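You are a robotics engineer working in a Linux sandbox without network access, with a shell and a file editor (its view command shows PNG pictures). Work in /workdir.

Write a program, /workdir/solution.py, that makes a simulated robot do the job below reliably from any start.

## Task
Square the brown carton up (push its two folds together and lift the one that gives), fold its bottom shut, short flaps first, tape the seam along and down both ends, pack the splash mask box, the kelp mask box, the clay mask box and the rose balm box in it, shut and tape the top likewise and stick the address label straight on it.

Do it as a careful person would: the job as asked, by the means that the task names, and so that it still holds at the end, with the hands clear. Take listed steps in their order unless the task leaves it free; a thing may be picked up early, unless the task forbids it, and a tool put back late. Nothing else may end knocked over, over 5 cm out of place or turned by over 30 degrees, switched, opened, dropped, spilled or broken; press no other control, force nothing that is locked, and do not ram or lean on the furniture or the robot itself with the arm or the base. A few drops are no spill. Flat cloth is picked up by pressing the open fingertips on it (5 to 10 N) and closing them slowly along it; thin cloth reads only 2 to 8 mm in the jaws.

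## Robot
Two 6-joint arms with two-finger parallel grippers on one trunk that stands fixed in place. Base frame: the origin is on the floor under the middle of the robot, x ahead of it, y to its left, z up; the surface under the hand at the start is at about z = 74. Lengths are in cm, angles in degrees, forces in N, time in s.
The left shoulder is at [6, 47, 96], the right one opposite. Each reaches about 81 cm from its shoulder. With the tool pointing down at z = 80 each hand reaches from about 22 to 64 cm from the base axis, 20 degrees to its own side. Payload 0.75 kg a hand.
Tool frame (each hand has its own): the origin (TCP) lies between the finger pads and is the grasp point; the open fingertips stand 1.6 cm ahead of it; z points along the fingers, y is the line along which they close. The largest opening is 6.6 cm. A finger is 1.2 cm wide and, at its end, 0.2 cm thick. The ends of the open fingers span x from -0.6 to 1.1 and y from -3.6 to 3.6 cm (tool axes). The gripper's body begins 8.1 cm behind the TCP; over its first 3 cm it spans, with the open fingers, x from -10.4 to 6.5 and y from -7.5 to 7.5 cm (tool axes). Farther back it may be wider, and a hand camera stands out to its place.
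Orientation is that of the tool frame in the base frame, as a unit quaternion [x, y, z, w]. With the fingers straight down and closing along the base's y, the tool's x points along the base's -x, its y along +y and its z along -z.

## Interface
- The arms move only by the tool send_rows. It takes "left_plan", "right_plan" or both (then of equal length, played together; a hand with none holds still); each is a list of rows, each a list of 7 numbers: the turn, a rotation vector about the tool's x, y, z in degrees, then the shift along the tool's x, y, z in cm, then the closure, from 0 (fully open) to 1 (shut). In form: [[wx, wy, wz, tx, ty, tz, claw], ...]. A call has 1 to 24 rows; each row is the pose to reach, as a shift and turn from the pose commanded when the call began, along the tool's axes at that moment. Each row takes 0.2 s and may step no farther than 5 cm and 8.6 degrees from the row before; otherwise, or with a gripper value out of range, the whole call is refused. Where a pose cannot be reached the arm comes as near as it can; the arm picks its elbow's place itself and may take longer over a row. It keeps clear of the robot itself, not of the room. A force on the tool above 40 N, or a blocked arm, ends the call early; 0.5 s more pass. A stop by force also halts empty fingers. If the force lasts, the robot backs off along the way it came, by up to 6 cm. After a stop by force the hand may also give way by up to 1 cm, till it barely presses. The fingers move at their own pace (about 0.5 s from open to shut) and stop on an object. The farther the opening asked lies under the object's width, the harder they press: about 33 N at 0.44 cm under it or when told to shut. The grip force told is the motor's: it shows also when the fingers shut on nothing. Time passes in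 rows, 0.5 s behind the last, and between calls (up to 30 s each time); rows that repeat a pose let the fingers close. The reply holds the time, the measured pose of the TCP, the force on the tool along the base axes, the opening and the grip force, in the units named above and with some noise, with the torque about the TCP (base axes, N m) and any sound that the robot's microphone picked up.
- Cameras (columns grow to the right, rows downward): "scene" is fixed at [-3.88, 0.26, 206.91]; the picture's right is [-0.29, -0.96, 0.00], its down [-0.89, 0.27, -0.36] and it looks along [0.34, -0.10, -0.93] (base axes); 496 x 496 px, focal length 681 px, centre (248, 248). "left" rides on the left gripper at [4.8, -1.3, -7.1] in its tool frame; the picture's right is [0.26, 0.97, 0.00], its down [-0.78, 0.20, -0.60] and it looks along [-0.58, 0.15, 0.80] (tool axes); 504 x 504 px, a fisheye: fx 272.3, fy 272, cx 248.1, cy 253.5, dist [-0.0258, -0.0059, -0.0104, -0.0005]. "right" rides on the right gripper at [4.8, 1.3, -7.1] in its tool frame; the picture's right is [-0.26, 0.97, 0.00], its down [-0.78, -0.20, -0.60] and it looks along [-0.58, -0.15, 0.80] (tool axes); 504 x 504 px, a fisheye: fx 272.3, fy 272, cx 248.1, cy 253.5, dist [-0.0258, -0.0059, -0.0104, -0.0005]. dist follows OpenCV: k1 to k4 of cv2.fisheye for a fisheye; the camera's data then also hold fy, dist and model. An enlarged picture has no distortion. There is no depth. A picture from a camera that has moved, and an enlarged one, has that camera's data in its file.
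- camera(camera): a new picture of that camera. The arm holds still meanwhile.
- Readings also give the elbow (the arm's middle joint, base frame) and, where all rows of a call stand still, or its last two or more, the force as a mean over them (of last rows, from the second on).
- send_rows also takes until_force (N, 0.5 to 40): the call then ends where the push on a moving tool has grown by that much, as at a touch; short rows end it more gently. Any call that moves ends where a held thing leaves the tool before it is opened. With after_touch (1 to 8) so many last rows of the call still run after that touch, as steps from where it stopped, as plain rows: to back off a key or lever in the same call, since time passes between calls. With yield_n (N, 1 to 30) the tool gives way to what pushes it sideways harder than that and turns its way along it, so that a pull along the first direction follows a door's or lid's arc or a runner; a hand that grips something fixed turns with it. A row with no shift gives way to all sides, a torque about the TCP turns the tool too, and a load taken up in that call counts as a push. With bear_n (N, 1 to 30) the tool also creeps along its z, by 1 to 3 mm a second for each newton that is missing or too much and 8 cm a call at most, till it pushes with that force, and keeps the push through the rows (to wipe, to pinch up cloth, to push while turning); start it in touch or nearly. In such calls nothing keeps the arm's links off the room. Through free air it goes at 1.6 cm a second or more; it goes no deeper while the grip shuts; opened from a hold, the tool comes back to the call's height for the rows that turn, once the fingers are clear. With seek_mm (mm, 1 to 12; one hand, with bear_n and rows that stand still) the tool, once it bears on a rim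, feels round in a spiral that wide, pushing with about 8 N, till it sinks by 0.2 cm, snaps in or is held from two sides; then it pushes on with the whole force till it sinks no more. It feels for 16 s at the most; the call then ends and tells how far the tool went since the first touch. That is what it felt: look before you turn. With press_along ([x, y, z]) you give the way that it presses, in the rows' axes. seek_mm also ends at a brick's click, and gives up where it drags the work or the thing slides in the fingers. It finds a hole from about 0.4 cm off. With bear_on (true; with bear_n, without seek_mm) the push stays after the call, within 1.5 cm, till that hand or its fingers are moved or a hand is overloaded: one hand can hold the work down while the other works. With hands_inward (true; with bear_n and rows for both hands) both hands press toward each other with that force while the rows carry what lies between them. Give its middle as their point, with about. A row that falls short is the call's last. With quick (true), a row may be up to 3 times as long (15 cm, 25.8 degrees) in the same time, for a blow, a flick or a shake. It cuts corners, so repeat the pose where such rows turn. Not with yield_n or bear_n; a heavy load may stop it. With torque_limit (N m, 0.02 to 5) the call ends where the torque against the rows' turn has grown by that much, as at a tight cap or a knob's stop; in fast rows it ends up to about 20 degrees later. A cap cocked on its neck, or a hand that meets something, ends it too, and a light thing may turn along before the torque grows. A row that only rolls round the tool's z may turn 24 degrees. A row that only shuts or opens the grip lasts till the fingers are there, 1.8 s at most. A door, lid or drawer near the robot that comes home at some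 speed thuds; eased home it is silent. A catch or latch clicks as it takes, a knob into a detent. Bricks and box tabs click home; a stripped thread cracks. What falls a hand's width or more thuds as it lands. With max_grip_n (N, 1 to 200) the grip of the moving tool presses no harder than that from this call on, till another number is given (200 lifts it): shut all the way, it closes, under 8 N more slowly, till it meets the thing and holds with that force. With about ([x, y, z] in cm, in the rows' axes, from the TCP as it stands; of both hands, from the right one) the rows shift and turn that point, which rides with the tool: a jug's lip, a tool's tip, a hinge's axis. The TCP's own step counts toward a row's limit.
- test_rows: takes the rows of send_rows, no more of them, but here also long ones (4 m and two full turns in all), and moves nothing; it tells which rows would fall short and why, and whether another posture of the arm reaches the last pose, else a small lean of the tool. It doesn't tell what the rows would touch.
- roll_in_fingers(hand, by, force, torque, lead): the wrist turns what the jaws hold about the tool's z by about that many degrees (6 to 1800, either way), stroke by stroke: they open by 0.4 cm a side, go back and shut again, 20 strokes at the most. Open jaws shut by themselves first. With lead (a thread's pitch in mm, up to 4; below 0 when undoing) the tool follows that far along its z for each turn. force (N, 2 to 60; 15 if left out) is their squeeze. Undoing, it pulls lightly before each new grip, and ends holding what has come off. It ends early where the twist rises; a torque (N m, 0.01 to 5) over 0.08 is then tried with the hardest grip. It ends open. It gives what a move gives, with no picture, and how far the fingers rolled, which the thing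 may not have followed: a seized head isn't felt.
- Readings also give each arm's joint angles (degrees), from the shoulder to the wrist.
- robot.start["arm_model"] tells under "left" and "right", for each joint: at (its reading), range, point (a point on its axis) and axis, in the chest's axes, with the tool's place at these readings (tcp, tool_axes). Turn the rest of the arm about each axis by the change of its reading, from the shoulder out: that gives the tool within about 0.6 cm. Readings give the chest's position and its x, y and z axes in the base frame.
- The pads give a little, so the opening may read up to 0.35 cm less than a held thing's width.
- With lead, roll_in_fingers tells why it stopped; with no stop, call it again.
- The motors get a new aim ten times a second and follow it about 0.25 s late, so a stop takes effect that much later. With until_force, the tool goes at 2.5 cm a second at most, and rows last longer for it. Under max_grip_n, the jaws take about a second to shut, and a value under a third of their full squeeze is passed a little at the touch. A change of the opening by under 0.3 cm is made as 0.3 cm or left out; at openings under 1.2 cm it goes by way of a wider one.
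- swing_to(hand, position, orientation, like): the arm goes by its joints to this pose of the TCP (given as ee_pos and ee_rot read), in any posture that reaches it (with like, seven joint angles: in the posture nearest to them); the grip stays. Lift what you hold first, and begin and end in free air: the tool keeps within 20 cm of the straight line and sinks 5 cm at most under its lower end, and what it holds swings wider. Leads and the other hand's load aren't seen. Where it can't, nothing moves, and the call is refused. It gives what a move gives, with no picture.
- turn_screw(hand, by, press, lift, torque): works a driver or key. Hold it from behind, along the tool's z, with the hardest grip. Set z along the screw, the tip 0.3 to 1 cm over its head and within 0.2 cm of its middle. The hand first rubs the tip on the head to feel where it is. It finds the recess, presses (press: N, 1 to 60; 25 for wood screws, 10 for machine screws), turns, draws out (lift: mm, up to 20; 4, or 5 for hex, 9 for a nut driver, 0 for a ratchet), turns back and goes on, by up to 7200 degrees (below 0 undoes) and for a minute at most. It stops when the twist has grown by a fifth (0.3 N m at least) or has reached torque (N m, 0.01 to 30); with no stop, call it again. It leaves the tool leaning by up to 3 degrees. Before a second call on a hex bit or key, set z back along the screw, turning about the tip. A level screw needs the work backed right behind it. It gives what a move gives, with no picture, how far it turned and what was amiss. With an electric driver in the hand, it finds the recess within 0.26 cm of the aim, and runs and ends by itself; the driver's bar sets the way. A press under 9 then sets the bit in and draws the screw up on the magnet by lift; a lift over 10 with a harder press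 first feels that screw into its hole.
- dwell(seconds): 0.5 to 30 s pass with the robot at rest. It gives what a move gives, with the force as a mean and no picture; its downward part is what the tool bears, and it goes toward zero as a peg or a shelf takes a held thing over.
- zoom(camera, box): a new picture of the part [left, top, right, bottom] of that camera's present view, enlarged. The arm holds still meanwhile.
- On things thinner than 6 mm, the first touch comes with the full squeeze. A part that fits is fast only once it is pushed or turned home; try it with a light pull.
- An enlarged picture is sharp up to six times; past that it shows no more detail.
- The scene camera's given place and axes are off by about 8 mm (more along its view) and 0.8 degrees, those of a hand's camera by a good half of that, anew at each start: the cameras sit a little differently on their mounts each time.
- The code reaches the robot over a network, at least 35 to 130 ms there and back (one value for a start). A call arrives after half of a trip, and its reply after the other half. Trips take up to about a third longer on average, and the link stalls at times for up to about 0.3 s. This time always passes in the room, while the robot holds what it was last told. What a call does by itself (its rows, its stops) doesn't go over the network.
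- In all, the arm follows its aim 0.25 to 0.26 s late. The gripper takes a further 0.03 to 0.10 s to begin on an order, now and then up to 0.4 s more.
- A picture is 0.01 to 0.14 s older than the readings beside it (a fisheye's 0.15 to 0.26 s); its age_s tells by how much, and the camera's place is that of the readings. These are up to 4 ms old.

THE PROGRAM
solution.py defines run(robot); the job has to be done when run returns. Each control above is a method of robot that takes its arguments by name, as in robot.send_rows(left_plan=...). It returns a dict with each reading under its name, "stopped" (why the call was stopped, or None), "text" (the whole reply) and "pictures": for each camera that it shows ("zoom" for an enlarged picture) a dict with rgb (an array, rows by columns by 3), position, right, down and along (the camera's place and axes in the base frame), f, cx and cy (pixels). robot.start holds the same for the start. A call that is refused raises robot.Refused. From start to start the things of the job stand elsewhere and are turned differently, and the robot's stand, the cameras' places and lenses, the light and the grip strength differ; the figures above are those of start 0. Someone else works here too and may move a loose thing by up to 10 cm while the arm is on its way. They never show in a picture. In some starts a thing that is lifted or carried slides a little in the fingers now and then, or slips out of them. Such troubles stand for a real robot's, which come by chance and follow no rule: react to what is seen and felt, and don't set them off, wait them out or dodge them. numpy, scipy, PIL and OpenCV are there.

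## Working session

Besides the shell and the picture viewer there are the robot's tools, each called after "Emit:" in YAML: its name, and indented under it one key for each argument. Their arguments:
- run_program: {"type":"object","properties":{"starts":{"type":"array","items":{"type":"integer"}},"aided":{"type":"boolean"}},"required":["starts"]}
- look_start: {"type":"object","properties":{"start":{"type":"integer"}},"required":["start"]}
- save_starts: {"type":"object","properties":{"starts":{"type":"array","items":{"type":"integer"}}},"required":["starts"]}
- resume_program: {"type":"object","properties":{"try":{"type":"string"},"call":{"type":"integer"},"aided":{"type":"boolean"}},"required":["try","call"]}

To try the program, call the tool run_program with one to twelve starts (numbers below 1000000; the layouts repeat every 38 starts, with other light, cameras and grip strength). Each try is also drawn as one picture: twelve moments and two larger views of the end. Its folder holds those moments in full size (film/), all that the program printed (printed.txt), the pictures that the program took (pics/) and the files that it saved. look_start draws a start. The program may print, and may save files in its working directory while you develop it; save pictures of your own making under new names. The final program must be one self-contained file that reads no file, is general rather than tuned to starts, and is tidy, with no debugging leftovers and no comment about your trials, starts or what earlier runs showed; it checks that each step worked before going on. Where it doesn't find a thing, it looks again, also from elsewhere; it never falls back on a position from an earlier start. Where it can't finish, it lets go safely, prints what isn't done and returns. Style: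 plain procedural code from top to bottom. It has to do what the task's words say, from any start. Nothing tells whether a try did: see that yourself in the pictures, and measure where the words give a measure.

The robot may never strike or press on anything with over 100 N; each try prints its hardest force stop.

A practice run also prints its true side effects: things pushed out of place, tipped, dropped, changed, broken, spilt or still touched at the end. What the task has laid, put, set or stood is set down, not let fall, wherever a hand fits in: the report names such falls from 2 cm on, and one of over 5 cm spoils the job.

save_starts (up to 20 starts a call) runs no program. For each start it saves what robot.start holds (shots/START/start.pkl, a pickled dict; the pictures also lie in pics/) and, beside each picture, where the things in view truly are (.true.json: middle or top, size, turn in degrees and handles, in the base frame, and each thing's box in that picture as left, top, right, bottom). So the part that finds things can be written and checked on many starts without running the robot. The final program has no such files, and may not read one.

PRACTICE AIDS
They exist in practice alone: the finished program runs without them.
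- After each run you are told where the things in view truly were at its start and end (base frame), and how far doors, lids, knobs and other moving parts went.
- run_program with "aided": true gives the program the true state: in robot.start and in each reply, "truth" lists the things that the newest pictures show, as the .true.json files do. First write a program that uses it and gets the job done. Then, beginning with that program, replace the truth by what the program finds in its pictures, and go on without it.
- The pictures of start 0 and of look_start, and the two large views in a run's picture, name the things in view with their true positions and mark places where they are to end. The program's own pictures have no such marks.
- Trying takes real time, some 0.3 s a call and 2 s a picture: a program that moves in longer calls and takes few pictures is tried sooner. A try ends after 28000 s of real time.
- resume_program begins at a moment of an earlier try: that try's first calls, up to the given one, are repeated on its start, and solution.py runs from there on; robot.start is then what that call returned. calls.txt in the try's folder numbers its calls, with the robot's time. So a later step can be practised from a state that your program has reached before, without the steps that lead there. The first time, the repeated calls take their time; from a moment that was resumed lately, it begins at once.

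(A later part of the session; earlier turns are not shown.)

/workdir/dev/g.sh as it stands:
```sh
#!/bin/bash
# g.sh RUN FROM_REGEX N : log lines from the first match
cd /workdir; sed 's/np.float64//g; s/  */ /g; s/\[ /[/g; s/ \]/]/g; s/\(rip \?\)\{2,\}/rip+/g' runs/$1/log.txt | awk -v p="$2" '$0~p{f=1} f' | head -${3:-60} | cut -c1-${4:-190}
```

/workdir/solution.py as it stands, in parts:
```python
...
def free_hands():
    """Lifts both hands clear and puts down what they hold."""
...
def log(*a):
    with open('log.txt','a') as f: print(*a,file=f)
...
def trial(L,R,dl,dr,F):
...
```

```bash
cd /workdir; cat src/a_motion.py
```

```text
"""Sets a flat carton up, tapes its bottom, packs four boxes, tapes its top and labels it.

Lengths are in cm, angles in degrees, forces in N. All places are true places in the base frame:
the joints' zero errors and the cameras' mounts are measured first and allowed for from then on.
"""
from itertools import compress, islice, permutations, product
from types import SimpleNamespace

import cv2
import numpy as np
from scipy.sparse import coo_matrix
from scipy.sparse.csgraph import connected_components
from scipy.linalg import block_diag
from scipy.spatial import ConvexHull
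from scipy.spatial.transform import Rotation

X, Y, Z = np.eye(3)
TABLE = 74.0
SIDE = {'left': 1, 'right': -1}
HANDS = tuple(SIDE)
OTHER = {'left': 'right', 'right': 'left'}
S = SimpleNamespace()  # what the program knows at the moment


class Failed(Exception):
    """A step that can't be finished."""


# ---------------------------------------------------------------- geometry

def vec(*values):
    return np.array(values, float)


def norm(v):
    return float(np.linalg.norm(v))


def unit(v):
    return v / np.linalg.norm(v, axis=-1, keepdims=True)


def sin(angle):
    return np.sin(np.radians(angle))


def cos(angle):
    return np.cos(np.radians(angle))


def wrap(angle, period=360):
    return (angle + period / 2) % period - period / 2


def heading(yaw):
    return vec(cos(yaw), sin(yaw), 0)


def yaw_of(v):
    return float(np.degrees(np.arctan2(v[1], v[0])))


def turn(rotvec):
    return Rotation.from_rotvec(rotvec, degrees=True).as_matrix()


def rotvec(matrix):
    return Rotation.from_matrix(matrix).as_rotvec(degrees=True)


def about_y(angle):
    c, s = cos(angle), sin(angle)
    return np.array([[c, 0, s], [0, 1, 0], [-s, 0, c]])


def about_z(angle):
    c, s = cos(angle), sin(angle)
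    return np.array([[c, -s, 0], [s, c, 0], [0, 0, 1]])


def tool(along, x):
    """The tool's axes with the fingers pointing `along` and the camera's side toward `x`."""
    z = unit(along)
    y = unit(np.cross(z, x))
    return np.column_stack([np.cross(y, z), y, z])


def jaws(along, y):
    """The tool's axes with the fingers pointing `along` and closing along `y`."""
    return tool(along, np.cross(y, along))


def by_tip(tip, axes):
    """The tool's pose that puts the middle of the fingertips at `tip`."""
    return tip - axes @ TIP, axes


def attach(frame, pose):
    return frame[0] + frame[1] @ pose[0], frame[1] @ pose[1]


def invert(pose):
    return -pose[1].T @ pose[0], pose[1].T


# ---------------------------------------------------------------- the arms

TIP = vec(0.25, 0, 1.6)
UPPER, FORE, WRIST = vec(5.95, 0, 30), 30.0, 20.0
REACH = norm(UPPER) + FORE
LIMITS = np.array([[-175, 175], [-104, 70], [2, 178], [-175, 175], [12, 126], [-175, 175]])
FRICTION = vec(0.33, 0.68, 0.52, 0.25, 0.25, 0.35)  # how far each joint trails its aim
STIFFNESS = vec(1.4, 5.4, 4.5, 0.68, 1.6, 0.4)  # N m a degree


def shoulder(hand):
    return vec(6, 47 * SIDE[hand], 96)


def chain(hand, q):
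    """The tool's pose, the joints' axes and a point on each axis."""
    s, base = -SIDE[hand], shoulder(hand)
    r1 = about_z(s * q[0])
    elbow = base + r1 @ about_y(q[1]) @ UPPER
    r3 = r1 @ about_y(q[1] + q[2])
    wrist = elbow + r3[:, 2] * FORE
    r4 = r3 @ about_z(s * q[3])
    axes = r4 @ about_y(q[4]) @ about_z(s * q[5])
    return ((wrist + axes[:, 2] * WRIST, axes),
            np.array([s * Z, r1[:, 1], r1[:, 1], s * r3[:, 2], r4[:, 1], s * axes[:, 2]]),
            np.array([base, base, elbow, wrist, wrist, wrist]))


def forward(hand, q):
    return chain(hand, q)[0]


def slack(hand, pose):
    """How much farther the arm could stretch at this pose."""
    return REACH - norm(pose[0] - WRIST * pose[1][:, 2] - shoulder(hand))


def inverse(hand, pose):
    """The joint angles, with the wrist bent the usual way; an arm that falls short is stretched."""
    s, upper = -SIDE[hand], norm(UPPER)
    w = pose[0] - WRIST * pose[1][:, 2] - shoulder(hand)
    d = min(norm(w), REACH - 0.5)
    crank = np.arctan2(UPPER[0], UPPER[2])
    q2 = np.arctan2(norm(w[:2]), w[2]) - np.arccos((upper ** 2 + d * d - FORE ** 2) / (2 * upper * d))
    q3 = np.arccos((d * d - upper ** 2 - FORE ** 2) / (2 * upper * FORE))
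    m = (about_z(yaw_of(w)) @ about_y(np.degrees(q2 + q3))).T @ pose[1]
    return np.degrees([s * np.arctan2(w[1], w[0]), q2 - crank, q3 + crank, s * np.arctan2(m[1, 2], m[0, 2]),
                       np.arccos(np.clip(m[2, 2], -1, 1)), s * np.arctan2(m[2, 1], -m[2, 0])])


def leeway(hand, poses):
    """How far the arm keeps from its limits on the way through these poses; 5 degrees count as 1 cm."""
    path = poses[:1] + [p for a, b in zip(poses, poses[1:]) for p in between(a, b, count_steps(a, b, 12, 25))]
    q = np.array([inverse(hand, pose) for pose in path])
    if np.abs(np.diff(q, axis=0)).max(initial=0) > 100:
        return -10
    return min((q - LIMITS[:, 0]).min() / 5, (LIMITS[:, 1] - q).min() / 5, *(slack(hand, pose) for pose in path))


def leaning(hand, tip, axes, spare=2.5, most=25):
    """The pose with the fingertips at `tip`, leant toward the shoulder as far as the reach asks for."""
    pivot = unit(np.cross(axes[:, 2], tip - shoulder(hand)))
    for angle in range(most + 1):
        pose = by_tip(tip, turn(angle * pivot) @ axes)
        if slack(hand, pose) > spare:
            break
    return pose


def levers(hand, q):
    """How the hand's working point shifts (m) for a radian of each joint."""
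    (place, axes), joint_axes, points = chain(hand, q)
    return np.cross(joint_axes, place + axes @ S.point[hand] - points) / 100


def read_joints(hand, reply):
    return np.delete(np.array(reply[hand + '_joint angles'], float), 2)


def read_pose(hand, reply):
    return vec(*reply[hand + '_ee_pos']), Rotation.from_quat(reply[hand + '_ee_rot']).as_matrix()


def true_pose(hand, reply, zero):
    """Where the tool is, given the joints' zero errors."""
    q = read_joints(hand, reply)
    (p, axes), (p0, axes0), (p1, axes1) = read_pose(hand, reply), forward(hand, q), forward(hand, q + zero)
    return p + p1 - p0, axes1 @ axes0.T @ axes


def joints(hand):
    return read_joints(hand, S.reply) + S.zero[hand]


def pose_of(hand):
    return true_pose(hand, S.reply, S.zero[hand])


def tip_of(hand):
    place, axes = pose_of(hand)
    return place + axes @ TIP


def lag(hand):
    """How far the hand's working point is from its aim."""
    place, axes = pose_of(hand)
    return S.aim[hand][0] - place + (S.aim[hand][1] - axes) @ S.point[hand]


def width(hand):
    return S.reply[hand + '_width']


def take(reply):
    S.reply = reply
    S.heard += reply.get('heard') or ''


def begin(robot):
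    S.robot, S.reply, S.heard = robot, robot.start, ''
    S.zero = {hand: np.zeros(6) for hand in HANDS}
    S.mount = {camera: np.zeros(6) for camera in HANDS + ('scene',)}
    S.claw, S.point = {hand: 0.0 for hand in HANDS}, {hand: TIP for hand in HANDS}
    S.load, S.hold, S.packed, S.carrying, S.home = {hand: [] for hand in HANDS}, {}, [], {}, None
    S.table, S.shape, S.spot, S.parts, S.stuck, S.taped = TABLE, dict(SHAPES), {}, {}, [], set()
    S.aim, S.order, S.lead, S.push = {}, {}, {}, {}
    for hand in HANDS:
        forget(hand)


def forget(hand):
    """Takes the hand's present pose for its aim."""
    S.aim[hand], S.order[hand] = pose_of(hand), read_pose(hand, S.reply)
    S.lead[hand], S.push[hand] = np.zeros(6), np.zeros(3)


def order_for(hand, q, lead, push):
    """The pose to command so that the soft joints come to q while the working point gives that push."""
    return forward(hand, q - S.zero[hand] + lead + levers(hand, q) @ push / STIFFNESS)


def between(a, b, n):
    swing = rotvec(b[1] @ a[1].T)
    return [(a[0] + (b[0] - a[0]) * k / n, turn(swing * k / n) @ a[1]) for k in range(1, n + 1)]


def count_steps(a, b, step, angle):
    return max(1, int(np.ceil(max(norm(b[0] - a[0]) / step, norm(rotvec(b[1] @ a[1].T)) / angle) - 1e-6)))


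def send(paths, claws=None, pushes=None, **options):
    """Plays a list of poses for each hand together; pushes are eased in. False if it was stopped."""
    n = max(len(path) for path in paths.values())
    S.claw.update(claws or {})
    rows = {hand: [] for hand in paths}
    last = {hand: (inverse(hand, S.aim[hand]), S.order[hand]) for hand in paths}
    for k in range(n):
        now = {}
        for hand, path in paths.items():
            q = inverse(hand, path[min(k, len(path) - 1)])
            S.lead[hand] = np.clip(S.lead[hand] + 3 * (q - last[hand][0]), -FRICTION, FRICTION)
            if pushes and hand in pushes:
                S.push[hand] = S.push[hand] + (pushes[hand] - S.push[hand]) / (n - k)
            now[hand] = q, order_for(hand, q, S.lead[hand], S.push[hand])
        parts = max(count_steps(last[hand][1], now[hand][1], 4.9, 8.5) for hand in paths)
        for hand in paths:
            rows[hand] += between(last[hand][1], now[hand][1], parts)
        last = now
    for first in range(0, len(next(iter(rows.values()))), 24):
        plans = {}
        for hand in paths:
            (place, axes), part = S.order[hand], rows[hand][first:first + 24]
            plans[hand + '_plan'] = [[*rotvec(axes.T @ a).tolist(), *(axes.T @ (p - place)).tolist(),
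                                      float(S.claw[hand])] for p, a in part]
            S.order[hand] = part[-1]
        take(S.robot.send_rows(**plans, **options))
        if S.reply['stopped'] or any('out of reach' in key for key in S.reply):
            for hand in HANDS:
                forget(hand)
            return False
    S.aim.update({hand: path[-1] for hand, path in paths.items()})
    return True


def move(goals, step=4.0, angle=7.0, hold=0, **options):
    """Moves the hands together on straight lines; each goal is a pose or a list of poses."""
    goals = {hand: goal if isinstance(goal, list) else [goal] for hand, goal in goals.items()}
    paths = {hand: [S.aim[hand]] for hand in goals}
    for poses in zip(*goals.values()):
        n = max(count_steps(path[-1], pose, step, angle) for path, pose in zip(paths.values(), poses))
        for path, pose in zip(paths.values(), poses):
            path += between(path[-1], pose, n)
    return send({hand: path[1:] + path[-1:] * hold for hand, path in paths.items()}, **options)


def shifted(pose, by):
    return pose[0] + by, pose[1]


def shift(hand, by, **options):
    return move({hand: shifted(S.aim[hand], by)}, **options)


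def grip(hand, claw):
    send({hand: [S.aim[hand]]}, {hand: claw})


def dwell(seconds):
    take(S.robot.dwell(seconds=seconds))


def settle(*hands, within=0.15, tries=3):
    """Takes up the lag of hands that stand in free air."""
    for _ in range(tries):
        off = [hand for hand in hands if norm(lag(hand)) > within
               or norm(rotvec(S.aim[hand][1] @ pose_of(hand)[1].T)) > 0.8]
        if not off:
            return
        for hand in off:
            q = inverse(hand, pose_of(hand))
            S.order[hand] = order_for(hand, q, S.lead[hand], S.push[hand])
            rest = inverse(hand, S.aim[hand]) - q
            S.lead[hand] = np.where(np.abs(rest) > 0.08, FRICTION * np.sign(rest), S.lead[hand])
        send({hand: [S.aim[hand]] for hand in off})


def go(goals, **options):
    """Moves through free air and ends on the spot."""
    if not move(goals, **options):
        raise Failed('a hand met something on its way')
    settle(*goals)


def needed_push(hand, most):
    """The push that would take up the hand's lag."""
    arm = levers(hand, joints(hand))
    give = 100 * arm.T @ np.diag(np.radians(1 / STIFFNESS)) @ arm
    push = S.push[hand] + 0.8 * np.linalg.solve(give + 0.08 * np.eye(3), lag(hand))
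    return push * min(1, most / (norm(push) + 1e-9))


def work(goals, most, step=1.0, angle=5.0):
    """Follows lists of poses against a load, with the push that it takes but `most` at the most."""
    for poses in zip(*goals.values()):
        if not move(dict(zip(goals, poses)), step, angle, pushes={h: needed_push(h, most) for h in goals}):
            return False
    return True


def ease(*hands):
    """Takes the push off."""
    send({hand: [S.aim[hand]] * 2 for hand in hands}, pushes={hand: np.zeros(3) for hand in hands})


def joint_path(hand, postures):
    """The poses on the way from the hand's aim through these postures, straight in the joints."""
    path, a = [], inverse(hand, S.aim[hand])
    for b in postures:
        n, part = 0, None
        while not part or any(count_steps(p, q, 4.2, 7.5) > 1 for p, q in zip(part, part[1:])):
            n += 1 + n // 4
            part = [forward(hand, a + (b - a) * k / n) for k in range(n + 1)]
        path, a = path + part[1:], b
    return path


def swing(postures):
    """Goes through free air by the joints; each hand has a list of postures."""
    if not send({hand: joint_path(hand, own) for hand, own in postures.items()}):
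        raise Failed('a hand met something on its way')
```

Emit:
resume_program:
  try: "102_start13"
  call: 426
  aided: true

```text
start 13: the program ran to its end; ended at 1179 s after 490 calls; force stops 2, the hardest at 42 N; side effects: none; picture: runs/107_start13/film.png
truly, at the start (base frame, cm): brown carton middle [40.9, -7.4, 74.2], turned -69.0 degrees; splash mask box middle [46.3, 12.3, 76.3], turned 5.0 degrees; brown carton inside top [36.3, -9.2, 81.8], turned -69.0 degrees; kelp mask box middle [62.3, 18.1, 75.8], turned -155.0 degrees; clay mask box middle [45.4, 27.3, 76.3], turned 112.0 degrees; rose balm box middle [35.5, 22.3, 75.6], turned -65.0 degrees; address label middle [57.1, 31.0, 81.5], turned -79.0 degrees; brown carton left bottom flap middle [31.2, -7.4, 74.8], turned to 0.0 degrees (shut 90.0, open 0.0); brown carton front bottom flap middle [32.1, -10.9, 74.2], turned to 0.0 degrees (shut 90.0, open 0.0); brown carton left wall middle [39.6, -4.2, 74.8], turned to 2.0 degrees (shut 90.0, open 0.0); brown carton back bottom flap middle [37.6, -24.8, 75.1], turned to 0.0 degrees (shut 90.0, open 0.0); brown carton back wall middle [46.3, -21.4, 75.1], turned to 178.0 degrees (shut 90.0, open 0.0); brown carton left top flap middle [48.0, -0.9, 74.8], turned to 0.0 degrees (shut 90.0, open 0.0); brown carton front top flap middle [49.6, -4.0, 74.2], turned to 0.0 degrees (shut 90.0, open 0.0); brown carton back top flap middle [55.1, -18.0, 75.1], turned to 0.0 degrees (shut 90.0, open 0.0); label feeder middle [59.7, 31.5, 77.7], turned -79.0 degrees
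truly, at the end (base frame, cm): brown carton middle [38.6, 13.2, 74.2], turned -74.0 degrees; splash mask box middle [35.7, 37.9, 76.3], turned -173.0 degrees; brown carton inside top [33.8, 11.8, 81.8], turned -74.0 degrees; kelp mask box middle [64.4, 18.2, 75.8], turned -156.0 degrees; clay mask box middle [36.5, 32.4, 76.3], turned -165.0 degrees; rose balm box middle [27.6, 27.3, 75.6], turned -92.0 degrees; address label middle [57.1, 31.0, 81.5], turned -79.0 degrees; brown carton left wall middle [37.6, 16.5, 74.8], turned to 2.0 degrees (shut 90.0, open 0.0); brown carton right wall middle [43.7, -4.7, 74.4], turned to 2.0 degrees (shut 90.0, open 0.0); brown carton left top flap middle [46.3, 19.0, 74.8], turned to 0.2 degrees (shut 90.0, open 0.0); brown carton back wall middle [42.7, -1.3, 75.1], turned to 178.0 degrees (shut 90.0, open 0.0); brown carton right top flap middle [52.3, -2.2, 74.4], turned to 0.0 degrees (shut 90.0, open 0.0); brown carton right bottom flap middle [35.0, -7.1, 74.4], turned to 0.1 degrees (shut 90.0, open 0.0); brown carton left bottom flap middle [29.0, 14.1, 74.8], turned to 0.1 degrees (shut 90.0, open 0.0); brown carton back top flap middle [51.7, 1.3, 75.1], turned to 0.3 degrees (shut 90.0, open 0.0); brown carton back bottom flap middle [33.7, -3.8, 75.1], turned to 0.3 degrees (shut 90.0, open 0.0)
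truly, parts that move: brown carton left bottom flap turns from 90 (shut) to 0 (open) degrees: 0 at the start, 0 to 0.2 on the way, 0.1 at the end; brown carton front bottom flap turns from 90 (shut) to 0 (open) degrees: 0 at the start, 0 to 0.2 on the way, 0.2 at the end; brown carton left wall turns from 90 (shut) to 0 (open) degrees: 2 at the start, 2 to 13.3 on the way, 2 at the end; brown carton back bottom flap turns from 90 (shut) to 0 (open) degrees: 0 at the start, 0 to 0.4 on the way, 0.3 at the end; brown carton back wall turns from 90 (shut) to 0 (open) degrees: 178 at the start, 166.7 to 178 on the way, 178 at the end; brown carton left top flap turns from 90 (shut) to 0 (open) degrees: 0 at the start, 0 to 0.3 on the way, 0.2 at the end; brown carton front top flap turns from 90 (shut) to 0 (open) degrees: 0 at the start, -0.1 to 0.2 on the way, 0.1 at the end; brown carton back top flap turns from 90 (shut) to 0 (open) degrees: 0 at the start, 0 to 0.4 on the way, 0.3 at the end
```

```bash
cd /workdir; cat runs/107_start13/log.txt | cut -c1-200; cat runs/107_start13/printed.txt | tail -5; sed -n '/^def run(robot)/,$p' solution.py | tail -70
```

```text
T L(72,0.05,0) R(70,0.15,0) d5,2 F13: o2/t0 out0.0,-0.2 2:o2/t0/F11 7:o2/t2/F10 7:o2/t2/F10 7:o2/t2/F11 7:o2/t2/F11 12:o2/t4/F11
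T L(66,0.12,0) R(64,0.4,0) d0,0 F13: o2/t0 out-0.6,-0.4 2:o2/t1/F12 7:o7/t1/F12 7:o7/t1/F12 7:o8/t1/F12 7:o8/t1/F11 12:o12/t1/F12
T L(72,0.05,0) R(64,0.4,0) d5,0 F13: o2/t0 out0.1,-0.9 2:o2/t0/F13 7:o8/t0/F12 7:o8/t0/F12 7:o8/t0/F12 7:o9/t0/F12 12:o12/t0/F11
T L(72,0.05,0) R(55,0.15,0) d5,0 F13: o2/t0 out0.3,-0.7 2:o3/t0/F11 7:o4/t1/F12 7:o4/t1/F11 7:o4/t1/F10 7:o4/t1/F11 12:o5/t3/F11
T L(60,0.05,0) R(70,0.15,0) d5,0 F13: o2/t0 out-0.3,-0.7 2:o2/t0/F11 7:o2/t2/F11 7:o2/t2/F11 7:o2/t3/F12 7:o2/t3/F11 12:o2/t5/F12
T L(72,0.05,1) R(70,0.4,1) d4,0 F13: o2/t0 out0.3,-0.7 2:o2/t0/F10 7:o2/t2/F12 7:o2/t2/F12 7:o2/t2/F12 7:o2/t2/F12 12:o2/t4/F14
T L(72,0.05,0) R(70,0.15,0) d5,2 F15: o2/t0 out0.1,-0.2 2:o2/t0/F11 7:o2/t2/F13 7:o2/t2/F14 7:o2/t2/F13 7:o2/t2/F12 12:o2/t5/F14
T L(66,0.12,0) R(64,0.4,0) d0,0 F15: o2/t0 out-0.5,-0.5 2:o2/t0/F16 7:o7/t0/F13 7:o7/t0/F14 7:o7/t0/F14 7:o8/t0/F15 12:o13/t0/F14
T L(72,0.05,0) R(64,0.4,0) d5,0 F15: o2/t0 out0.3,-0.8 2:o2/t0/F13 OVERr
T L(72,0.05,0) R(55,0.15,0) d5,0 F15: o2/t0 out0.3,-0.8 2:o2/t0/F12 7:o7/t0/F13 7:o7/t0/F12 7:o7/t0/F13 7:o7/t0/F12 12:o11/t0/F13
T L(72,0.05,1) R(70,0.4,1) d4,0 F15: o2/t0 out0.2,-0.7 2:o2/t0/F15 7:o2/t2/F14 7:o2/t2/F14 7:o2/t2/F16 7:o2/t2/F13 12:o2/t4/F15
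T L(72,0.05,0) R(70,0.15,0) d5,2 F17: o2/t0 out0.6,-0.7 2:o2/t0/F13 7:o2/t3/F15 7:o2/t3/F15 7:o2/t3/F14 7:o2/t3/F16 12:o2/t5/F17
T L(72,0.05,0) R(64,0.4,0) d5,0 F17: o2/t0 out0.5,-0.7 2:o2/t0/F12 7:o8/t0/F14 7:o8/t0/F14 7:o8/t0/F15 7:o8/t0/F15 12:o13/t0/F16
  ! 1173.6 {'stopped': 'stopped in row 8 (left hand): the force on the tool passed its limit at 42 N (the readings are from after the stop); the commanded pose is now the measured o
  ! 1176.2 {'stopped': 'stopped in row 8 (left hand): the force on the tool passed its limit at 40 N (the readings are from after the stop); the commanded pose is now the measured o
T L(72,0.05,0) R(70,0.15,0) d5,2 F18.5: o2/t0 out-1.0,-1.0 STOP2
_confirm=confirm
def confirm(name,views):
    x=S.spot[name];ok=_confirm(name,views);log('confirm',S.reply['t'],name[:6],ok,S.spot[name],'d',S.spot[name]-x,'%.2f'%S.last_fit[1]);return ok
_see=see_carton
def see_carton(*a,**k):
    v=_see(*a,**k);log('see',S.reply['t'],S.spot['carton'],'corner %.1f'%S.corner,np.round(S.upper),'%.2f'%S.last_fit[1]);tell('   true');return v
def true_gun(t):
    from scipy.optimize import least_squares
    d=vec(*t['handles'][0])-vec(*t['centre'])
    def res(w):
        M=turn(w);A=M[:,0];y=heading(t['yaw'])
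        return np.r_[(M@vec(-9.34,-1.7,0)-d)/.05,(np.degrees(np.arccos(np.clip(M[2,2],-1,1)))-t['tilt'])/.3,(A[0]*y[1]-A[1]*y[0])/(.005*np.hypot(*A[:2])+.002)]
    M=turn(least_squares(res,rotvec(held_gun()[1])).x)
    return vec(*t['centre'])+M@vec(3.15,.77,0),M
def where(tag='',cams=('scene','right','left')):
    t={}
    for c in cams:
        t.update(truth((c,)))
        if 'red tape gun' in t and 'brown carton inside top' in t: break
    if 'brown carton inside top' in t: k=t['brown carton inside top'];S.true_frame=vec(*k['centre'][:2],74+STANCES[S.stance]),about_z(carton_frame()[1][0,0]*0+S.spot['carton'][2]+wrap(k['yaw']-S.spot['carton'][2],180))
    if 'red tape gun' not in t: return log(tag,'no truth')
    c,M=true_gun(t['red tape gun']);F=getattr(S,'true_frame',carton_frame());r=F[1].T@(c+M@ROLLER-F[0]);G=F[1].T@M;f=carton_frame()
    log(tag,r.round(1),'L%.0f'%np.degrees(np.arctan2(G[0,0],-G[2,0])),'ax',np.degrees(G[::2,2]).round(),'mine',(f[1].T@(attach(held_gun(),(ROLLER,np.eye(3)))[0]-f[0])).round(1),'F',(f[1].T@vec(*S.reply['right_contact_force'])).round(),'w',width('right'),S.heard[-8:]);S.heard=''
def ang():
    t=truth();c=t.get('brown carton');w=[v for n,v in t.items() if n.endswith('wall')]
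    a=w[0]['now'] if w else -1
    return 'o%.0f/t%s'%(min(a,180-a),c['tilt'] if c else '?')
def xpose(frame, hand, corner, out, up, P):
    s=SIDE[hand];pitch,lift,yside=P[hand]
    along = s * cos(pitch) * X - sin(pitch) * Z
    tip = -LENGTH / 2 * X if hand == 'left' else LENGTH / 2 * X + BREADTH * vec(cos(corner), 0, sin(corner) - sin(2))
    half=0.3 if yside else 0.85
    tip = tip - s * (half+0.1 + out) * X + (half * cos(pitch) + up + lift) * Z
    opts=[jaws(along,X),jaws(along,-X)] if yside else [tool(along,-s*X)]
    poses=[leaning(hand, frame[0] + frame[1] @ tip, frame[1] @ a, spare=1.5,most=12) for a in opts]
    return min(poses,key=lambda p:abs(inverse(hand,p)[5]))
def trial(L,R,dl,dr,F):
    P={'left':L,'right':R};tag=f'L{L} R{R} d{dl},{dr} F{F}:'.replace(' ','').replace('R',' R').replace('d',' d').replace('F',' F')
    fp=lambda h,c,o=0,u=0:xpose(carton_frame(),h,c,o,u,P)
    for h in HANDS: grip(h,1);travel(h,fp(h,2,2,9))
    x,sup=_fit(model_of('carton'),S.spot['carton'],(1.5,1.5,4),glance(carton_frame()[0],28,*HANDS),others('carton'));note('carton',x)
    o=[ang()];u=carton_frame()[1][:,0]
    level=touch_table({h:fp(h,2,1.5,-P[h][1]) for h in HANDS})
    go({h:fp(h,2,1.2,level[h]) for h in HANDS},step=.4)
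    move({h:fp(h,2,-1,level[h]) for h in HANDS},step=.3,hold=1,pushes={'left':-dl/2*Z,'right':-dr*Z})
    out={h:-1+SIDE[h]*lag(h)@u for h in HANDS};o.append('out%.1f,%.1f'%tuple(out.values()))
    for c in (2,4,7,7,7,7,12):
        goals={h:fp(h,c,out[h],level[h]) for h in HANDS}
        ok=move(goals,step=.5,hold=3 if c==2 else 0,pushes={'left':F*u-dl*Z,'right':-F*u-dr*Z*(c==2)})
        if not ok: o.append(f'STOP{c}');break
        if c==7: dwell(2)
        over=[h[0] for h in HANDS if norm(lag(h))>2.5]
        if c!=4: o.append(f'{c}:'+ang()+'/F%.0f'%(vec(*S.reply['right_contact_force'])@u))
        if over: o.append('OVER'+''.join(over));break
    move({h:fp(h,2,out[h],level[h]+.3) for h in HANDS},step=.6,hold=1,pushes={h:0*Z for h in HANDS})
    move({h:[fp(h,2,1.5,level[h]+.6),fp(h,2,2,9)] for h in HANDS},step=2)
    log('T',tag,*o)
def run(robot):
    t=robot.start['t']
    if t<600: load(robot,'100_start24/s3'); S.taping[0]=40; finish(4,4)
    elif t>1000: load(robot,'100_start0/s7'); S.taping[0]=40; finish(8)
    else:
        load(robot,'100_start13/s1')
        for h in HANDS: forget(h)
        for n,x in (('carton',(45.44,5.44,-80.77)),('splash mask box',(36.13,36.78,181)),('kelp mask box',(64.8,18.3,24.6)),('clay mask box',(37.5,29.4,119.6)),('rose balm box',(29.6,24.7,90))): note(n,vec(*x))
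        A,B,C,D=(72,.05,0),(60,.05,0),(72,.05,1),(66,.12,0)
        a,b,c,d=(70,.15,0),(64,.4,0),(55,.15,0),(70,.4,1)
        for t in [(A,a,5,2,13),(D,b,0,0,13),(A,b,5,0,13),(A,c,5,0,13),(B,a,5,0,13),(C,d,4,0,13),(A,a,5,2,15),(D,b,0,0,15),(A,b,5,0,15),(A,c,5,0,15),(C,d,4,0,15),(A,a,5,2,17),(A,b,5,0,17),(A,a,5,2,18.5)]:
            try: trial(*t)
            except Failed as e: log('T',t,'failed',e);free_hands()
```

```bash
cd /workdir; cat src/f_carton.py
```

```text
# ---------------------------------------------------------------- watching the carton

def carton_frame():
    return on_table('carton', S.spot['carton'])


def watch():
    """Pictures of the carton from the scene camera and from both hands."""
    middle = cloud(S.parts['carton']).mean(0)
    for hand in HANDS:
        travel(hand, watching(hand, middle, 30, 26))
        grip(hand, 0)
    return glance(middle, 24, *HANDS)


def carton_model(x):
    """The carton's parts, given its x, y, yaw and corner and the angles of its upper flaps."""
    return placed(carton_shape(S.stance, x[3], x[4:]), *on_table('carton', x))


def fit_carton(x, flaps, views):
    """Fits the carton's body, then each of these upper flaps from all angles, then the whole."""
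    x, around = np.array(x), others('carton')
    firm = [i for i in range(12) if i - 4 not in flaps]
    x[:4] = fit(lambda y: [carton_model(np.r_[y, x[4:]])[i] for i in firm], x[:4], (1.2, 1.2, 4, 3), views, around)[0]
    body = [carton_model(x)[i] for i in firm]
    for k in flaps:
        tries = [fit(lambda y: carton_model(np.r_[x[:4], [y[0]] * 4])[4 + k:5 + k], [angle], [5], views, body, (1, 0.3))
                 for angle in [x[4 + k], *range(-60, 110, 12)]]
        x[4 + k] = max(tries, key=lambda t: t[1] - abs(t[0][0] - x[4 + k]) / 600)[0][0]
    return fit(carton_model, x, (0.3, 0.3, 1, 1) + (1.5 if flaps else 0.01,) * 4, views, around, (1, 0.3))


def see_carton(flaps=(), changes=(0, -12, 12)):
    """Measures the carton's place and corner and the angles of these upper flaps. If it isn't as
    expected it is sought nearby, with its corner changed by so much."""
    for _ in range(2):
        views, expected = watch(), np.r_[S.spot['carton'], S.corner, S.upper]
        results = [fit_carton(expected, flaps, views)]
        for corner in S.corner + vec(*changes):
            if max(support for _, support in results) < 0.47:
                guesses = search(lambda y: carton_model(np.r_[y, corner, S.upper]), expected, 12,
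                                 S.shape['carton'][2], views, 2)
                results += [fit_carton(np.r_[guess, corner, S.upper], flaps, views) for guess in guesses]
        x, support = max(results, key=lambda result: result[1])
        S.last_fit = x, support #dev
        if support > 0.34:
            note_carton(x, S.stance, x[3], x[4:])
            return views
    raise Failed('the carton does not look as it should')


# ---------------------------------------------------------------- squaring the carton

def dragging_ways(start, end):
    """The open fingertips on the flat carton: one hand to slide it, or both to turn it as well."""
    spots = {'right': 7.5} if abs(end[2] - start[2]) < 1 else {'left': -6, 'right': 21}
    frames = [standing(start + (end - start) * share, 'on its side') for share in np.linspace(0, 1, 4)]
    return {hand: [leaning(hand, place + axes @ vec(along, 0, 0.9), tool(-Z, -axes[:, 1]), 2, 10)
                   for place, axes in frames] for hand, along in spots.items()}


def drag_carton(x):
    """Slides the flat carton over the table under the fingertips."""
    seen = S.spot['carton']
    ways = dragging_ways(seen, x)
    park(*(set(HANDS) - set(ways)))
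    for hand, way in ways.items():
        grip(hand, 0)
        travel(hand, shifted(way[0], 9 * Z))
    if not confirm('carton', glance(carton_frame()[0], 28, *ways)) or norm(S.spot['carton'] - seen) > 2:
        return
    go({hand: shifted(way[0], 1.2 * Z) for hand, way in ways.items()})
    move({hand: way[0] for hand, way in ways.items()}, step=0.5, hold=2, pushes={hand: -7 * Z for hand in ways})
    for k in (1, 2, 3):
        move({hand: way[k] for hand, way in ways.items()}, step=1.2, angle=3, hold=2 * (k == 3),
             pushes={hand: -7 * Z + 3 * unit(way[3][0] - way[0][0]) for hand, way in ways.items()})
    for hand in ways: status(hand, 'dragged') #dev
    note('carton', x)
    ease(*ways)
    move({hand: shifted(S.aim[hand], 9 * Z) for hand in ways})
    see_carton(changes=(0,))


def fold_pose(frame, hand, corner, out=0.0, up=0.0):
    """A fingertip against the hand's fold of the carton, which stands open by that corner."""
    s = SIDE[hand]
    if hand == 'left':
        pitch, lift, fold = np.interp(corner, (35, 60), (72, 44)), 0.05, -LENGTH / 2 * X
    else:
        pitch, lift = np.interp(corner, (14, 45), (70, 64)), np.interp(corner, (14, 45), (0.15, 0.4))
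        fold = LENGTH / 2 * X + BREADTH * vec(cos(corner), 0, sin(corner) - sin(2))
    tip = fold - s * (0.95 + out) * X + (0.85 * cos(pitch) + up + lift) * Z
    axes = tool(s * cos(pitch) * X - sin(pitch) * Z, -s * X)
    return leaning(hand, frame[0] + frame[1] @ tip, frame[1] @ axes, 1.5, 12)


def hardest_squeeze(frame):
    """The push on the folds that winds no joint up by more than 6.2 degrees."""
    return 6.2 / max(np.abs(levers(hand, inverse(hand, fold_pose(frame, hand, 2))) @ frame[1][:, 0] / STIFFNESS).max()
                     for hand in HANDS)


def touch_table(poses):
    """How far over these poses the hands meet the table."""
    go({hand: shifted(pose, 1.2 * Z) for hand, pose in poses.items()})
    move({hand: shifted(pose, -0.4 * Z) for hand, pose in poses.items()}, step=0.3, hold=2,
         pushes={hand: -3 * Z for hand in poses})
    found = {hand: tip_of(hand) - pose[0] - pose[1] @ TIP for hand, pose in poses.items()}
    move({hand: shifted(pose, 1.2 * Z) for hand, pose in poses.items()}, pushes={hand: 0 * Z for hand in poses})
    return {hand: offset[2] for hand, offset in found.items()}


LIFT = (2, 4, 7, 10, 14, 20, 30, 45, 60, 75, 86), (17, 17, 17, 17, 14, 10, 8, 6, 6, 5, 4)  # corners and pushes


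def bend_over(frame, out, up):
    """The right fingertip bears on the top corner and takes the walls far past square, so that they
    spring back to square."""
    u = frame[1][:, 0]
    move({'right': fold_pose(frame, 'right', 90, out, up - 0.6)}, step=0.3, hold=2, pushes={'right': -3 * u - 6 * Z})
    status('right', 'bears'); tell() #dev
    move({'left': [fold_pose(frame, 'left', 86, 3, 1), fold_pose(frame, 'left', 86, 12, 18)]}, pushes={'left': 0 * Z})
    status('right', 'alone'); tell() #dev
    for corner, along, down in ((100, 2.5, 6), (115, 1.5, 5), (134, 0, 4)):
        move({'right': [fold_pose(frame, 'right', a, out, up - 0.5 * (corner < 120)) for a in (corner - 7, corner)]},
             step=0.8, pushes={'right': -along * u - down * Z})
        status('right', corner); tell() #dev
    dwell(20)
    move({'right': [fold_pose(frame, 'right', a, out, up) for a in range(128, 94, -8)]}, step=0.8,
         pushes={'right': -2 * Z})
    shift('right', 3 * Z, step=0.5, pushes={'right': 0 * Z})


def lift_fold():
    """Pushes the carton's two folds together and lifts the right one till the walls stand square."""
    for hand in HANDS:
        grip(hand, 1)
        travel(hand, fold_pose(carton_frame(), hand, 2, 2, 9))
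    seen, first = S.spot['carton'], S.corner if S.corner > 6 else 2
    if not confirm('carton', glance(carton_frame()[0], 28, *HANDS)) or norm(S.spot['carton'] - seen) > 2:
        return
    frame = carton_frame()
    u, most = frame[1][:, 0], hardest_squeeze(frame)
    level = touch_table({'left': fold_pose(frame, 'left', 2, 1.5, -0.05),
                         'right': fold_pose(frame, 'right', 2, 1.5, -0.15)})
    go({hand: fold_pose(frame, hand, first, 1.2, level[hand]) for hand in HANDS}, step=0.4)
    move({hand: fold_pose(frame, hand, first, -1, level[hand]) for hand in HANDS}, step=0.3, hold=1,
         pushes={'left': -2.5 * Z, 'right': -2 * Z})
    out = {hand: -1 + SIDE[hand] * lag(hand) @ u if first == 2 else -0.5 for hand in HANDS}
    log('level', vec(*level.values()), 'out', vec(*out.values()), 'most %.1f' % most) #dev
    for corner in [first] + [corner for corner in LIFT[0] if corner > first]:
        goals = {hand: fold_pose(frame, hand, corner, out[hand], level[hand]) for hand in HANDS}
        push = min(most, np.interp(corner, *LIFT)) * unit(goals['left'][0] - goals['right'][0])
        lifted = move(goals, step=0.5 if corner < 20 else 1, angle=4, hold=3 if corner == 2 else 0,
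                      pushes={'left': -(push @ u) * u - 5 * Z, 'right': push - 2 * Z * (corner == 2)}) \
            and max(norm(lag(hand)) for hand in HANDS) < 2.5
        if corner in (14, 86) or not lifted: status('left', corner); status('right'); tell() #dev
        if not lifted:
            move({hand: shifted(pose_of(hand), Z - 3 * SIDE[hand] * u) for hand in HANDS}, step=0.8,
                 pushes={hand: 0 * Z for hand in HANDS})
            shift('left', 8 * Z)
            break
    else:
        bend_over(frame, out['right'], level['right'])
    shift('right', 8 * Z)
    note_carton(S.spot['carton'], 'on its side', 90, OPEN)
    see_carton(changes=(0, -88, -12, 12, -24, -36, -48, -60, -72))


# ---------------------------------------------------------------- standing it on its flaps

def standing_way(start, corner, end):
    """The left hand's poses that take the carton from its side onto its flaps, and the carton's.
    The fingers lie on the flap at the slant that leaves the most room."""
    first = attach(start, (BREADTH / 2 * vec(cos(corner), 0, sin(corner)) + CARD * Z, np.column_stack([X, Z, -Y])))
    parts = carton_parts(corner, OPEN, OPEN)
    points, frames, ways = cloud(parts), [first], []
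    for place, axes in [first] + between(first, end, 8):
        frames.append((vec(*place[:2], S.table + 3 - (points @ axes[2]).min()), axes))
    for slant in (42, 35, 50, 25, 60):
        hold = attach((parts[6][1], parts[6][2] * vec(-1, -1, 1)), by_tip(vec(-1.8, 0, 3.8), jaws(about_y(-slant) @ -Z, Y)))
        way = [attach(frame, hold) for frame in frames + [end]]
        place, axes = way[0]
        before = place - 2.5 * axes[:, 2] - 3.5 * start[1][:, 1], turn(15 * np.cross(Z, axes[:, 2])) @ axes
        ways.append([shifted(before, 9 * Z), before, *way, shifted(way[-1], 3 * Z - 7 * way[-1][1][:, 2])])
    return max(ways, key=lambda way: min(2.5, needs([('left', 4.6, way)], [])[0])), frames


def stand_carton(x):
    """Turns the carton from its side onto its top flaps by the upper one of its bottom flaps."""
    for _ in range(3):
        way = standing_way(carton_frame(), S.corner, standing(x, 'on its flaps'))[0]
        park('right')
        grip('left', 0.3)
        travel('left', way[0])
        go({'left': way[1]})
        go({'left': way[2]}, step=2)
        grip('left', 1)
        status('left', 'pinched') #dev
        if 0.08 < width('left') < 0.9:
            move({'left': way[3:-2]}, step=2, angle=5)
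            settle('left')
            move({'left': shifted(way[-2], -0.2 * Z)}, step=0.8)
            status('left', 'down'); tell() #dev
            grip('left', 0.3)
            move({'left': way[-1]})
            note_carton(x, 'on its flaps', S.corner, OPEN)
            see_carton(flaps=range(4))
            return
        grip('left', 0.3)
        move({'left': way[1::-1]})
        see_carton()
    raise Failed('the fingers miss the flap')
```

```bash
cd /workdir; python3 - <<'E'
s=open('solution.py').read()
i=s.index("        A,B,C,D=(72,.05,0)")
s=s[:i]+'''        A=(72,.05,0)
        for t in [(A,(p,0,0),5,3,13) for p in (58,52,46,41)]+[(A,(55,l,0),5,0,13) for l in (.25,.35,.45,.55,.7)]+[(A,(46,l,0),5,0,13) for l in (.15,.3,.45,.6,.8)]+[(A,(64,l,0),5,0,13) for l in (.3,.5)]:
            try: trial(*t)
            except Failed as e: log('T',t,'failed',e);free_hands()
'''
open('solution.py','w').write(s)
E
dev/g.sh 105_start24 "gun fit" 60 150 | tail -45; cat runs/105_start24/printed.txt | tail -5
```

```text
16.4 0.7 -5 r0 [16. 0.3 0.5] L-6 ax [0. 1.] mine [16. -0.2 -0.2] F [3. 4. -2.] w 2.2 
12.4 0.7 -5 r1 [12.6 0.5 0.8] L-3 ax [0. 0.] mine [11.8 0. 0.3] F [6. 3. -4.] w 2.2 rip
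11.8 4.0 -5 r0 [12.5 0.5 4.] L-1 ax [-0. 0.] mine [11. 0. 3.7] F [2. -2. -6.] w 2.23 rip
13.4 4.0 -5 r0 [13.8 0.4 4.3] L-3 ax [0. 0.] mine [13.1 -0.1 3.9] F [-2. -4. -6.] w 2.2 rip
12.4 0.7 -5 r0 [12.5 0.2 0.4] L-2 ax [5. 1.] mine [10.8 0.4 0.3] F [6. 3. -4.] w 2.23 rip
11.2 4.0 -5 r1 [12.6 -0.2 3.9] L0 ax [3. 1.] mine [10.5 -0.2 3.8] F [5. -2. -6.] w 2.23 rip+
11.2 5.5 -5 r1 [12.6 -0.3 5.4] L1 ax [5. 1.] mine [10.4 -0.1 5.3] F [3. -3. -7.] w 2.23 iprip+
10.0 6.8 -5 r1 [12.6 -1. 5.4] L2 ax [7. 2.] mine [11. -0.9 5.3] F [3. 2. -3.] w 2.2 iprip+
TROUBLE the tape gun caught on something 683.8
 ! 699.9 {'heard': 'snap'}
confirm 712.5 gun True [52.57 -43.33 9.14] d [1.08 -0.25 -0.36] 0.73
see 728.9 [33.52 -4.53 -25.45] corner 89.8 [90. 53. 87. 5.] 0.51
 true 728.9 C[30.5, -11.4, 87.1]y-25t90 fbf=90 kbf=90 kw=90 lbf=91 lw=90 rbf=90 rw=90
slide [40. -10.5 -34.] room 1.8 [6.85 14.39 0.]
0 span -0.0 [-0.79 -0.38 0.16] [-0.12 0.13 0.11]
 763.5 C[30.6, -11.2, 87.2]y-25t90 fbf=90 kbf=90 kw=90 lbf=91 lw=90 rbf=90 rw=90
3 span -0.0 [-0.58 -0.47 0.25] [-0.03 0.11 -0.08]
 767.9 C[36.1, -16.6, 87.4]y-33t91 fbf=90 kbf=90 kw=90 lbf=91 lw=90 rbf=90 rw=90
see 788.0 [39.74 -10.42 -33.38] corner 90.5 [90. 53. 87. 5.] 0.48
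 true 788.0 C[35.8, -16.7, 87.1]y-33t90 fbf=90 kbf=90 kw=90 lbf=91 lw=90 rbf=90 rw=90
confirm 803.8 gun True [52.56 -43.33 9.18] d [-0. 0. 0.04] 0.74
gripped t810.2 r tip[45. -47.37 74.17] lag[0.16 0.11 0.26] r[0.3 0.4 0.2] push[0. 0. 0.] F[0.7 -0.5 2.8] w2.2 q[-2. 25. 124. 12. 17. 158.] 
holding t837.0 l tip[34.39 -6.9 93.18] lag[-0.08 0.06 -0.15] r[-0.4 -0.3 0.4] push[0. 0. -16.] F[1.5 -2.4 17.4] w6.59 q[68. 35. 66. -21. 55. 44.] 
 837.0 C[35.8, -16.7, 87.1]y-33t90 fbf=90 kbf=90 kw=90 lbf=91 lw=90 rbf=90 rw=90
 gun fit [-2.02 1.76 0.78 0.73 -0.14 0.75] 0.63
16.4 0.7 -5 r0 [16.1 0.4 0.5] L-6 ax [0. 1.] mine [16.2 -0.2 -0.3] F [2. 4. -3.] w 2.16 
12.4 0.7 -5 r0 [12.4 0.7 1.3] L-3 ax [-0. -0.] mine [11.7 0.1 0.8] F [6. 3. -3.] w 2.16 
11.7 4.0 -5 r1 [12.4 0.9 4.8] L-1 ax [-2. -1.] mine [10.8 0.1 4.5] F [3. -1. -6.] w 2.2 rip
11.7 5.5 -5 r0 [11.8 0.7 6.6] L-1 ax [2. -1.] mine [10.5 0.1 6.1] F [1. -3. -4.] w 2.2 rip
10.0 6.8 -5 r1 [12. -0.2 6.6] L1 ax [3. 0.] mine [10.5 -0.5 6.2] F [3. 4. 1.] w 2.2 rip+
-2.0 6.8 -5 r3 [-3. -0.1 7.3] L-5 ax [2. 0.] mine [-2.9 -0.1 6.6] F [2. 2. 2.] w 2.16 iprip+
 ! 878.9 {'heard': 'rip, rip'}
-11.3 6.8 44 r4 [-12.2 -0.2 6.4] L46 ax [0. -0.] mine [-12.1 -0. 6.] F [2. -3. -4.] w 2.16 rip, rip
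-13.0 6.8 54 r0 [-12.9 0.2 7.5] L57 ax [-0. -1.] mine [-12.7 0.4 7.2] F [2. -2. -5.] w 2.16 rip, rip
-13.5 4.6 68 r0 [-13.4 0.1 5.1] L71 ax [-0. -1.] mine [-13.1 0.5 5.1] F [3. -2. -4.] w 2.16 rip, rip
-12.4 4.6 68 r1 [-12.5 -0. 3.6] L67 ax [-1. -1.] mine [-11.4 0.2 5.1] F [-8. 3. -4.] w 2.2 , rip+
-11.4 1.8 68 r1 [-12.6 -0.7 0.4] L65 ax [-4. -4.] mine [-11.1 0.1 2.4] F [-7. 1. -2.] w 2.23 iprip+
-11.4 1.0 68 r0 [-12.7 -2.4 -0.7] L64 ax [-13. -8.] mine [-10.8 0.1 1.5] F [-7. -0. -2.] w 2.27 iprip+
 ! 898.6 {'heard': 'snap'}
-19.4 12.0 24 r0 [-20.5 -2.6 11.7] L24 ax [-13. 3.] mine [-19. -0.3 11.6] F [2. -2. -6.] w 2.09 pripsnap
heard 3 4 rip+, rip+snap
confirm 937.5 gun True [53.04 -43.47 7.27] d [0.48 -0.14 -1.91] 0.73
see 954.0 [39.73 -10.33 -33.52] corner 90.6 [90. 90. 90. 90.] 0.42
 true 954.0 C[35.9, -16.6, 87.1]y-33t90 fbf=90 kbf=90 kw=90 lbf=91 lw=90 rbf=91 rw=90
strip [0.01 0.54] 0.43
Trouble: the tape gun caught on something.
SAVED s4 965.1
The carton is packed, taped and labelled.
```

Emit:
resume_program:
  try: "102_start13"
  call: 426
  aided: true

```text
start 13: the program ran to its end; ended at 1149 s after 489 calls; force stops 0; side effects: none; picture: runs/108_start13/film.png
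truly, at the start (base frame, cm): brown carton middle [40.9, -7.4, 74.2], turned -69.0 degrees; splash mask box middle [46.3, 12.3, 76.3], turned 5.0 degrees; brown carton inside top [36.3, -9.2, 81.8], turned -69.0 degrees; kelp mask box middle [62.3, 18.1, 75.8], turned -155.0 degrees; clay mask box middle [45.4, 27.3, 76.3], turned 112.0 degrees; rose balm box middle [35.5, 22.3, 75.6], turned -65.0 degrees; address label middle [57.1, 31.0, 81.5], turned -79.0 degrees; brown carton left bottom flap middle [31.2, -7.4, 74.8], turned to 0.0 degrees (shut 90.0, open 0.0); brown carton front bottom flap middle [32.1, -10.9, 74.2], turned to 0.0 degrees (shut 90.0, open 0.0); brown carton left wall middle [39.6, -4.2, 74.8], turned to 2.0 degrees (shut 90.0, open 0.0); brown carton back bottom flap middle [37.6, -24.8, 75.1], turned to 0.0 degrees (shut 90.0, open 0.0); brown carton back wall middle [46.3, -21.4, 75.1], turned to 178.0 degrees (shut 90.0, open 0.0); brown carton left top flap middle [48.0, -0.9, 74.8], turned to 0.0 degrees (shut 90.0, open 0.0); brown carton front top flap middle [49.6, -4.0, 74.2], turned to 0.0 degrees (shut 90.0, open 0.0); brown carton back top flap middle [55.1, -18.0, 75.1], turned to 0.0 degrees (shut 90.0, open 0.0); label feeder middle [59.7, 31.5, 77.7], turned -79.0 degrees
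truly, at the end (base frame, cm): brown carton middle [38.2, 2.1, 74.2], turned -66.0 degrees; splash mask box middle [35.6, 36.9, 76.3], turned -179.0 degrees; brown carton inside top [33.7, 0.0, 81.8], turned -66.0 degrees; kelp mask box middle [64.4, 18.2, 75.8], turned -156.0 degrees; clay mask box middle [36.8, 30.2, 76.3], turned -146.0 degrees; rose balm box middle [29.2, 24.7, 75.6], turned -90.0 degrees; address label middle [57.1, 31.0, 81.5], turned -79.0 degrees; brown carton left wall middle [36.8, 5.3, 74.8], turned to 2.0 degrees (shut 90.0, open 0.0); brown carton right wall middle [45.9, -14.8, 74.4], turned to 2.0 degrees (shut 90.0, open 0.0); brown carton left top flap middle [45.0, 9.0, 74.8], turned to 0.2 degrees (shut 90.0, open 0.0); brown carton left bottom flap middle [28.6, 1.6, 74.8], turned to 0.1 degrees (shut 90.0, open 0.0); brown carton right top flap middle [54.0, -11.1, 74.4], turned to 0.0 degrees (shut 90.0, open 0.0); brown carton back wall middle [44.4, -11.6, 75.1], turned to 178.0 degrees (shut 90.0, open 0.0); brown carton right bottom flap middle [37.7, -18.5, 74.4], turned to 0.1 degrees (shut 90.0, open 0.0); brown carton front top flap middle [46.8, 6.0, 74.2], turned to 0.1 degrees (shut 90.0, open 0.0); brown carton back top flap middle [52.9, -7.7, 75.1], turned to 0.3 degrees (shut 90.0, open 0.0)
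truly, parts that move: brown carton left bottom flap turns from 90 (shut) to 0 (open) degrees: 0 at the start, 0 to 0.2 on the way, 0.1 at the end; brown carton front bottom flap turns from 90 (shut) to 0 (open) degrees: 0 at the start, 0 to 0.3 on the way, 0.3 at the end; brown carton left wall turns from 90 (shut) to 0 (open) degrees: 2 at the start, 2 to 12.2 on the way, 2 at the end; brown carton back bottom flap turns from 90 (shut) to 0 (open) degrees: 0 at the start, 0 to 0.3 on the way, 0.3 at the end; brown carton back wall turns from 90 (shut) to 0 (open) degrees: 178 at the start, 167.8 to 178 on the way, 178 at the end; brown carton left top flap turns from 90 (shut) to 0 (open) degrees: 0 at the start, 0 to 0.3 on the way, 0.2 at the end; brown carton front top flap turns from 90 (shut) to 0 (open) degrees: 0 at the start, 0 to 0.1 on the way, 0.1 at the end; brown carton back top flap turns from 90 (shut) to 0 (open) degrees: 0 at the start, 0 to 0.4 on the way, 0.3 at the end
```

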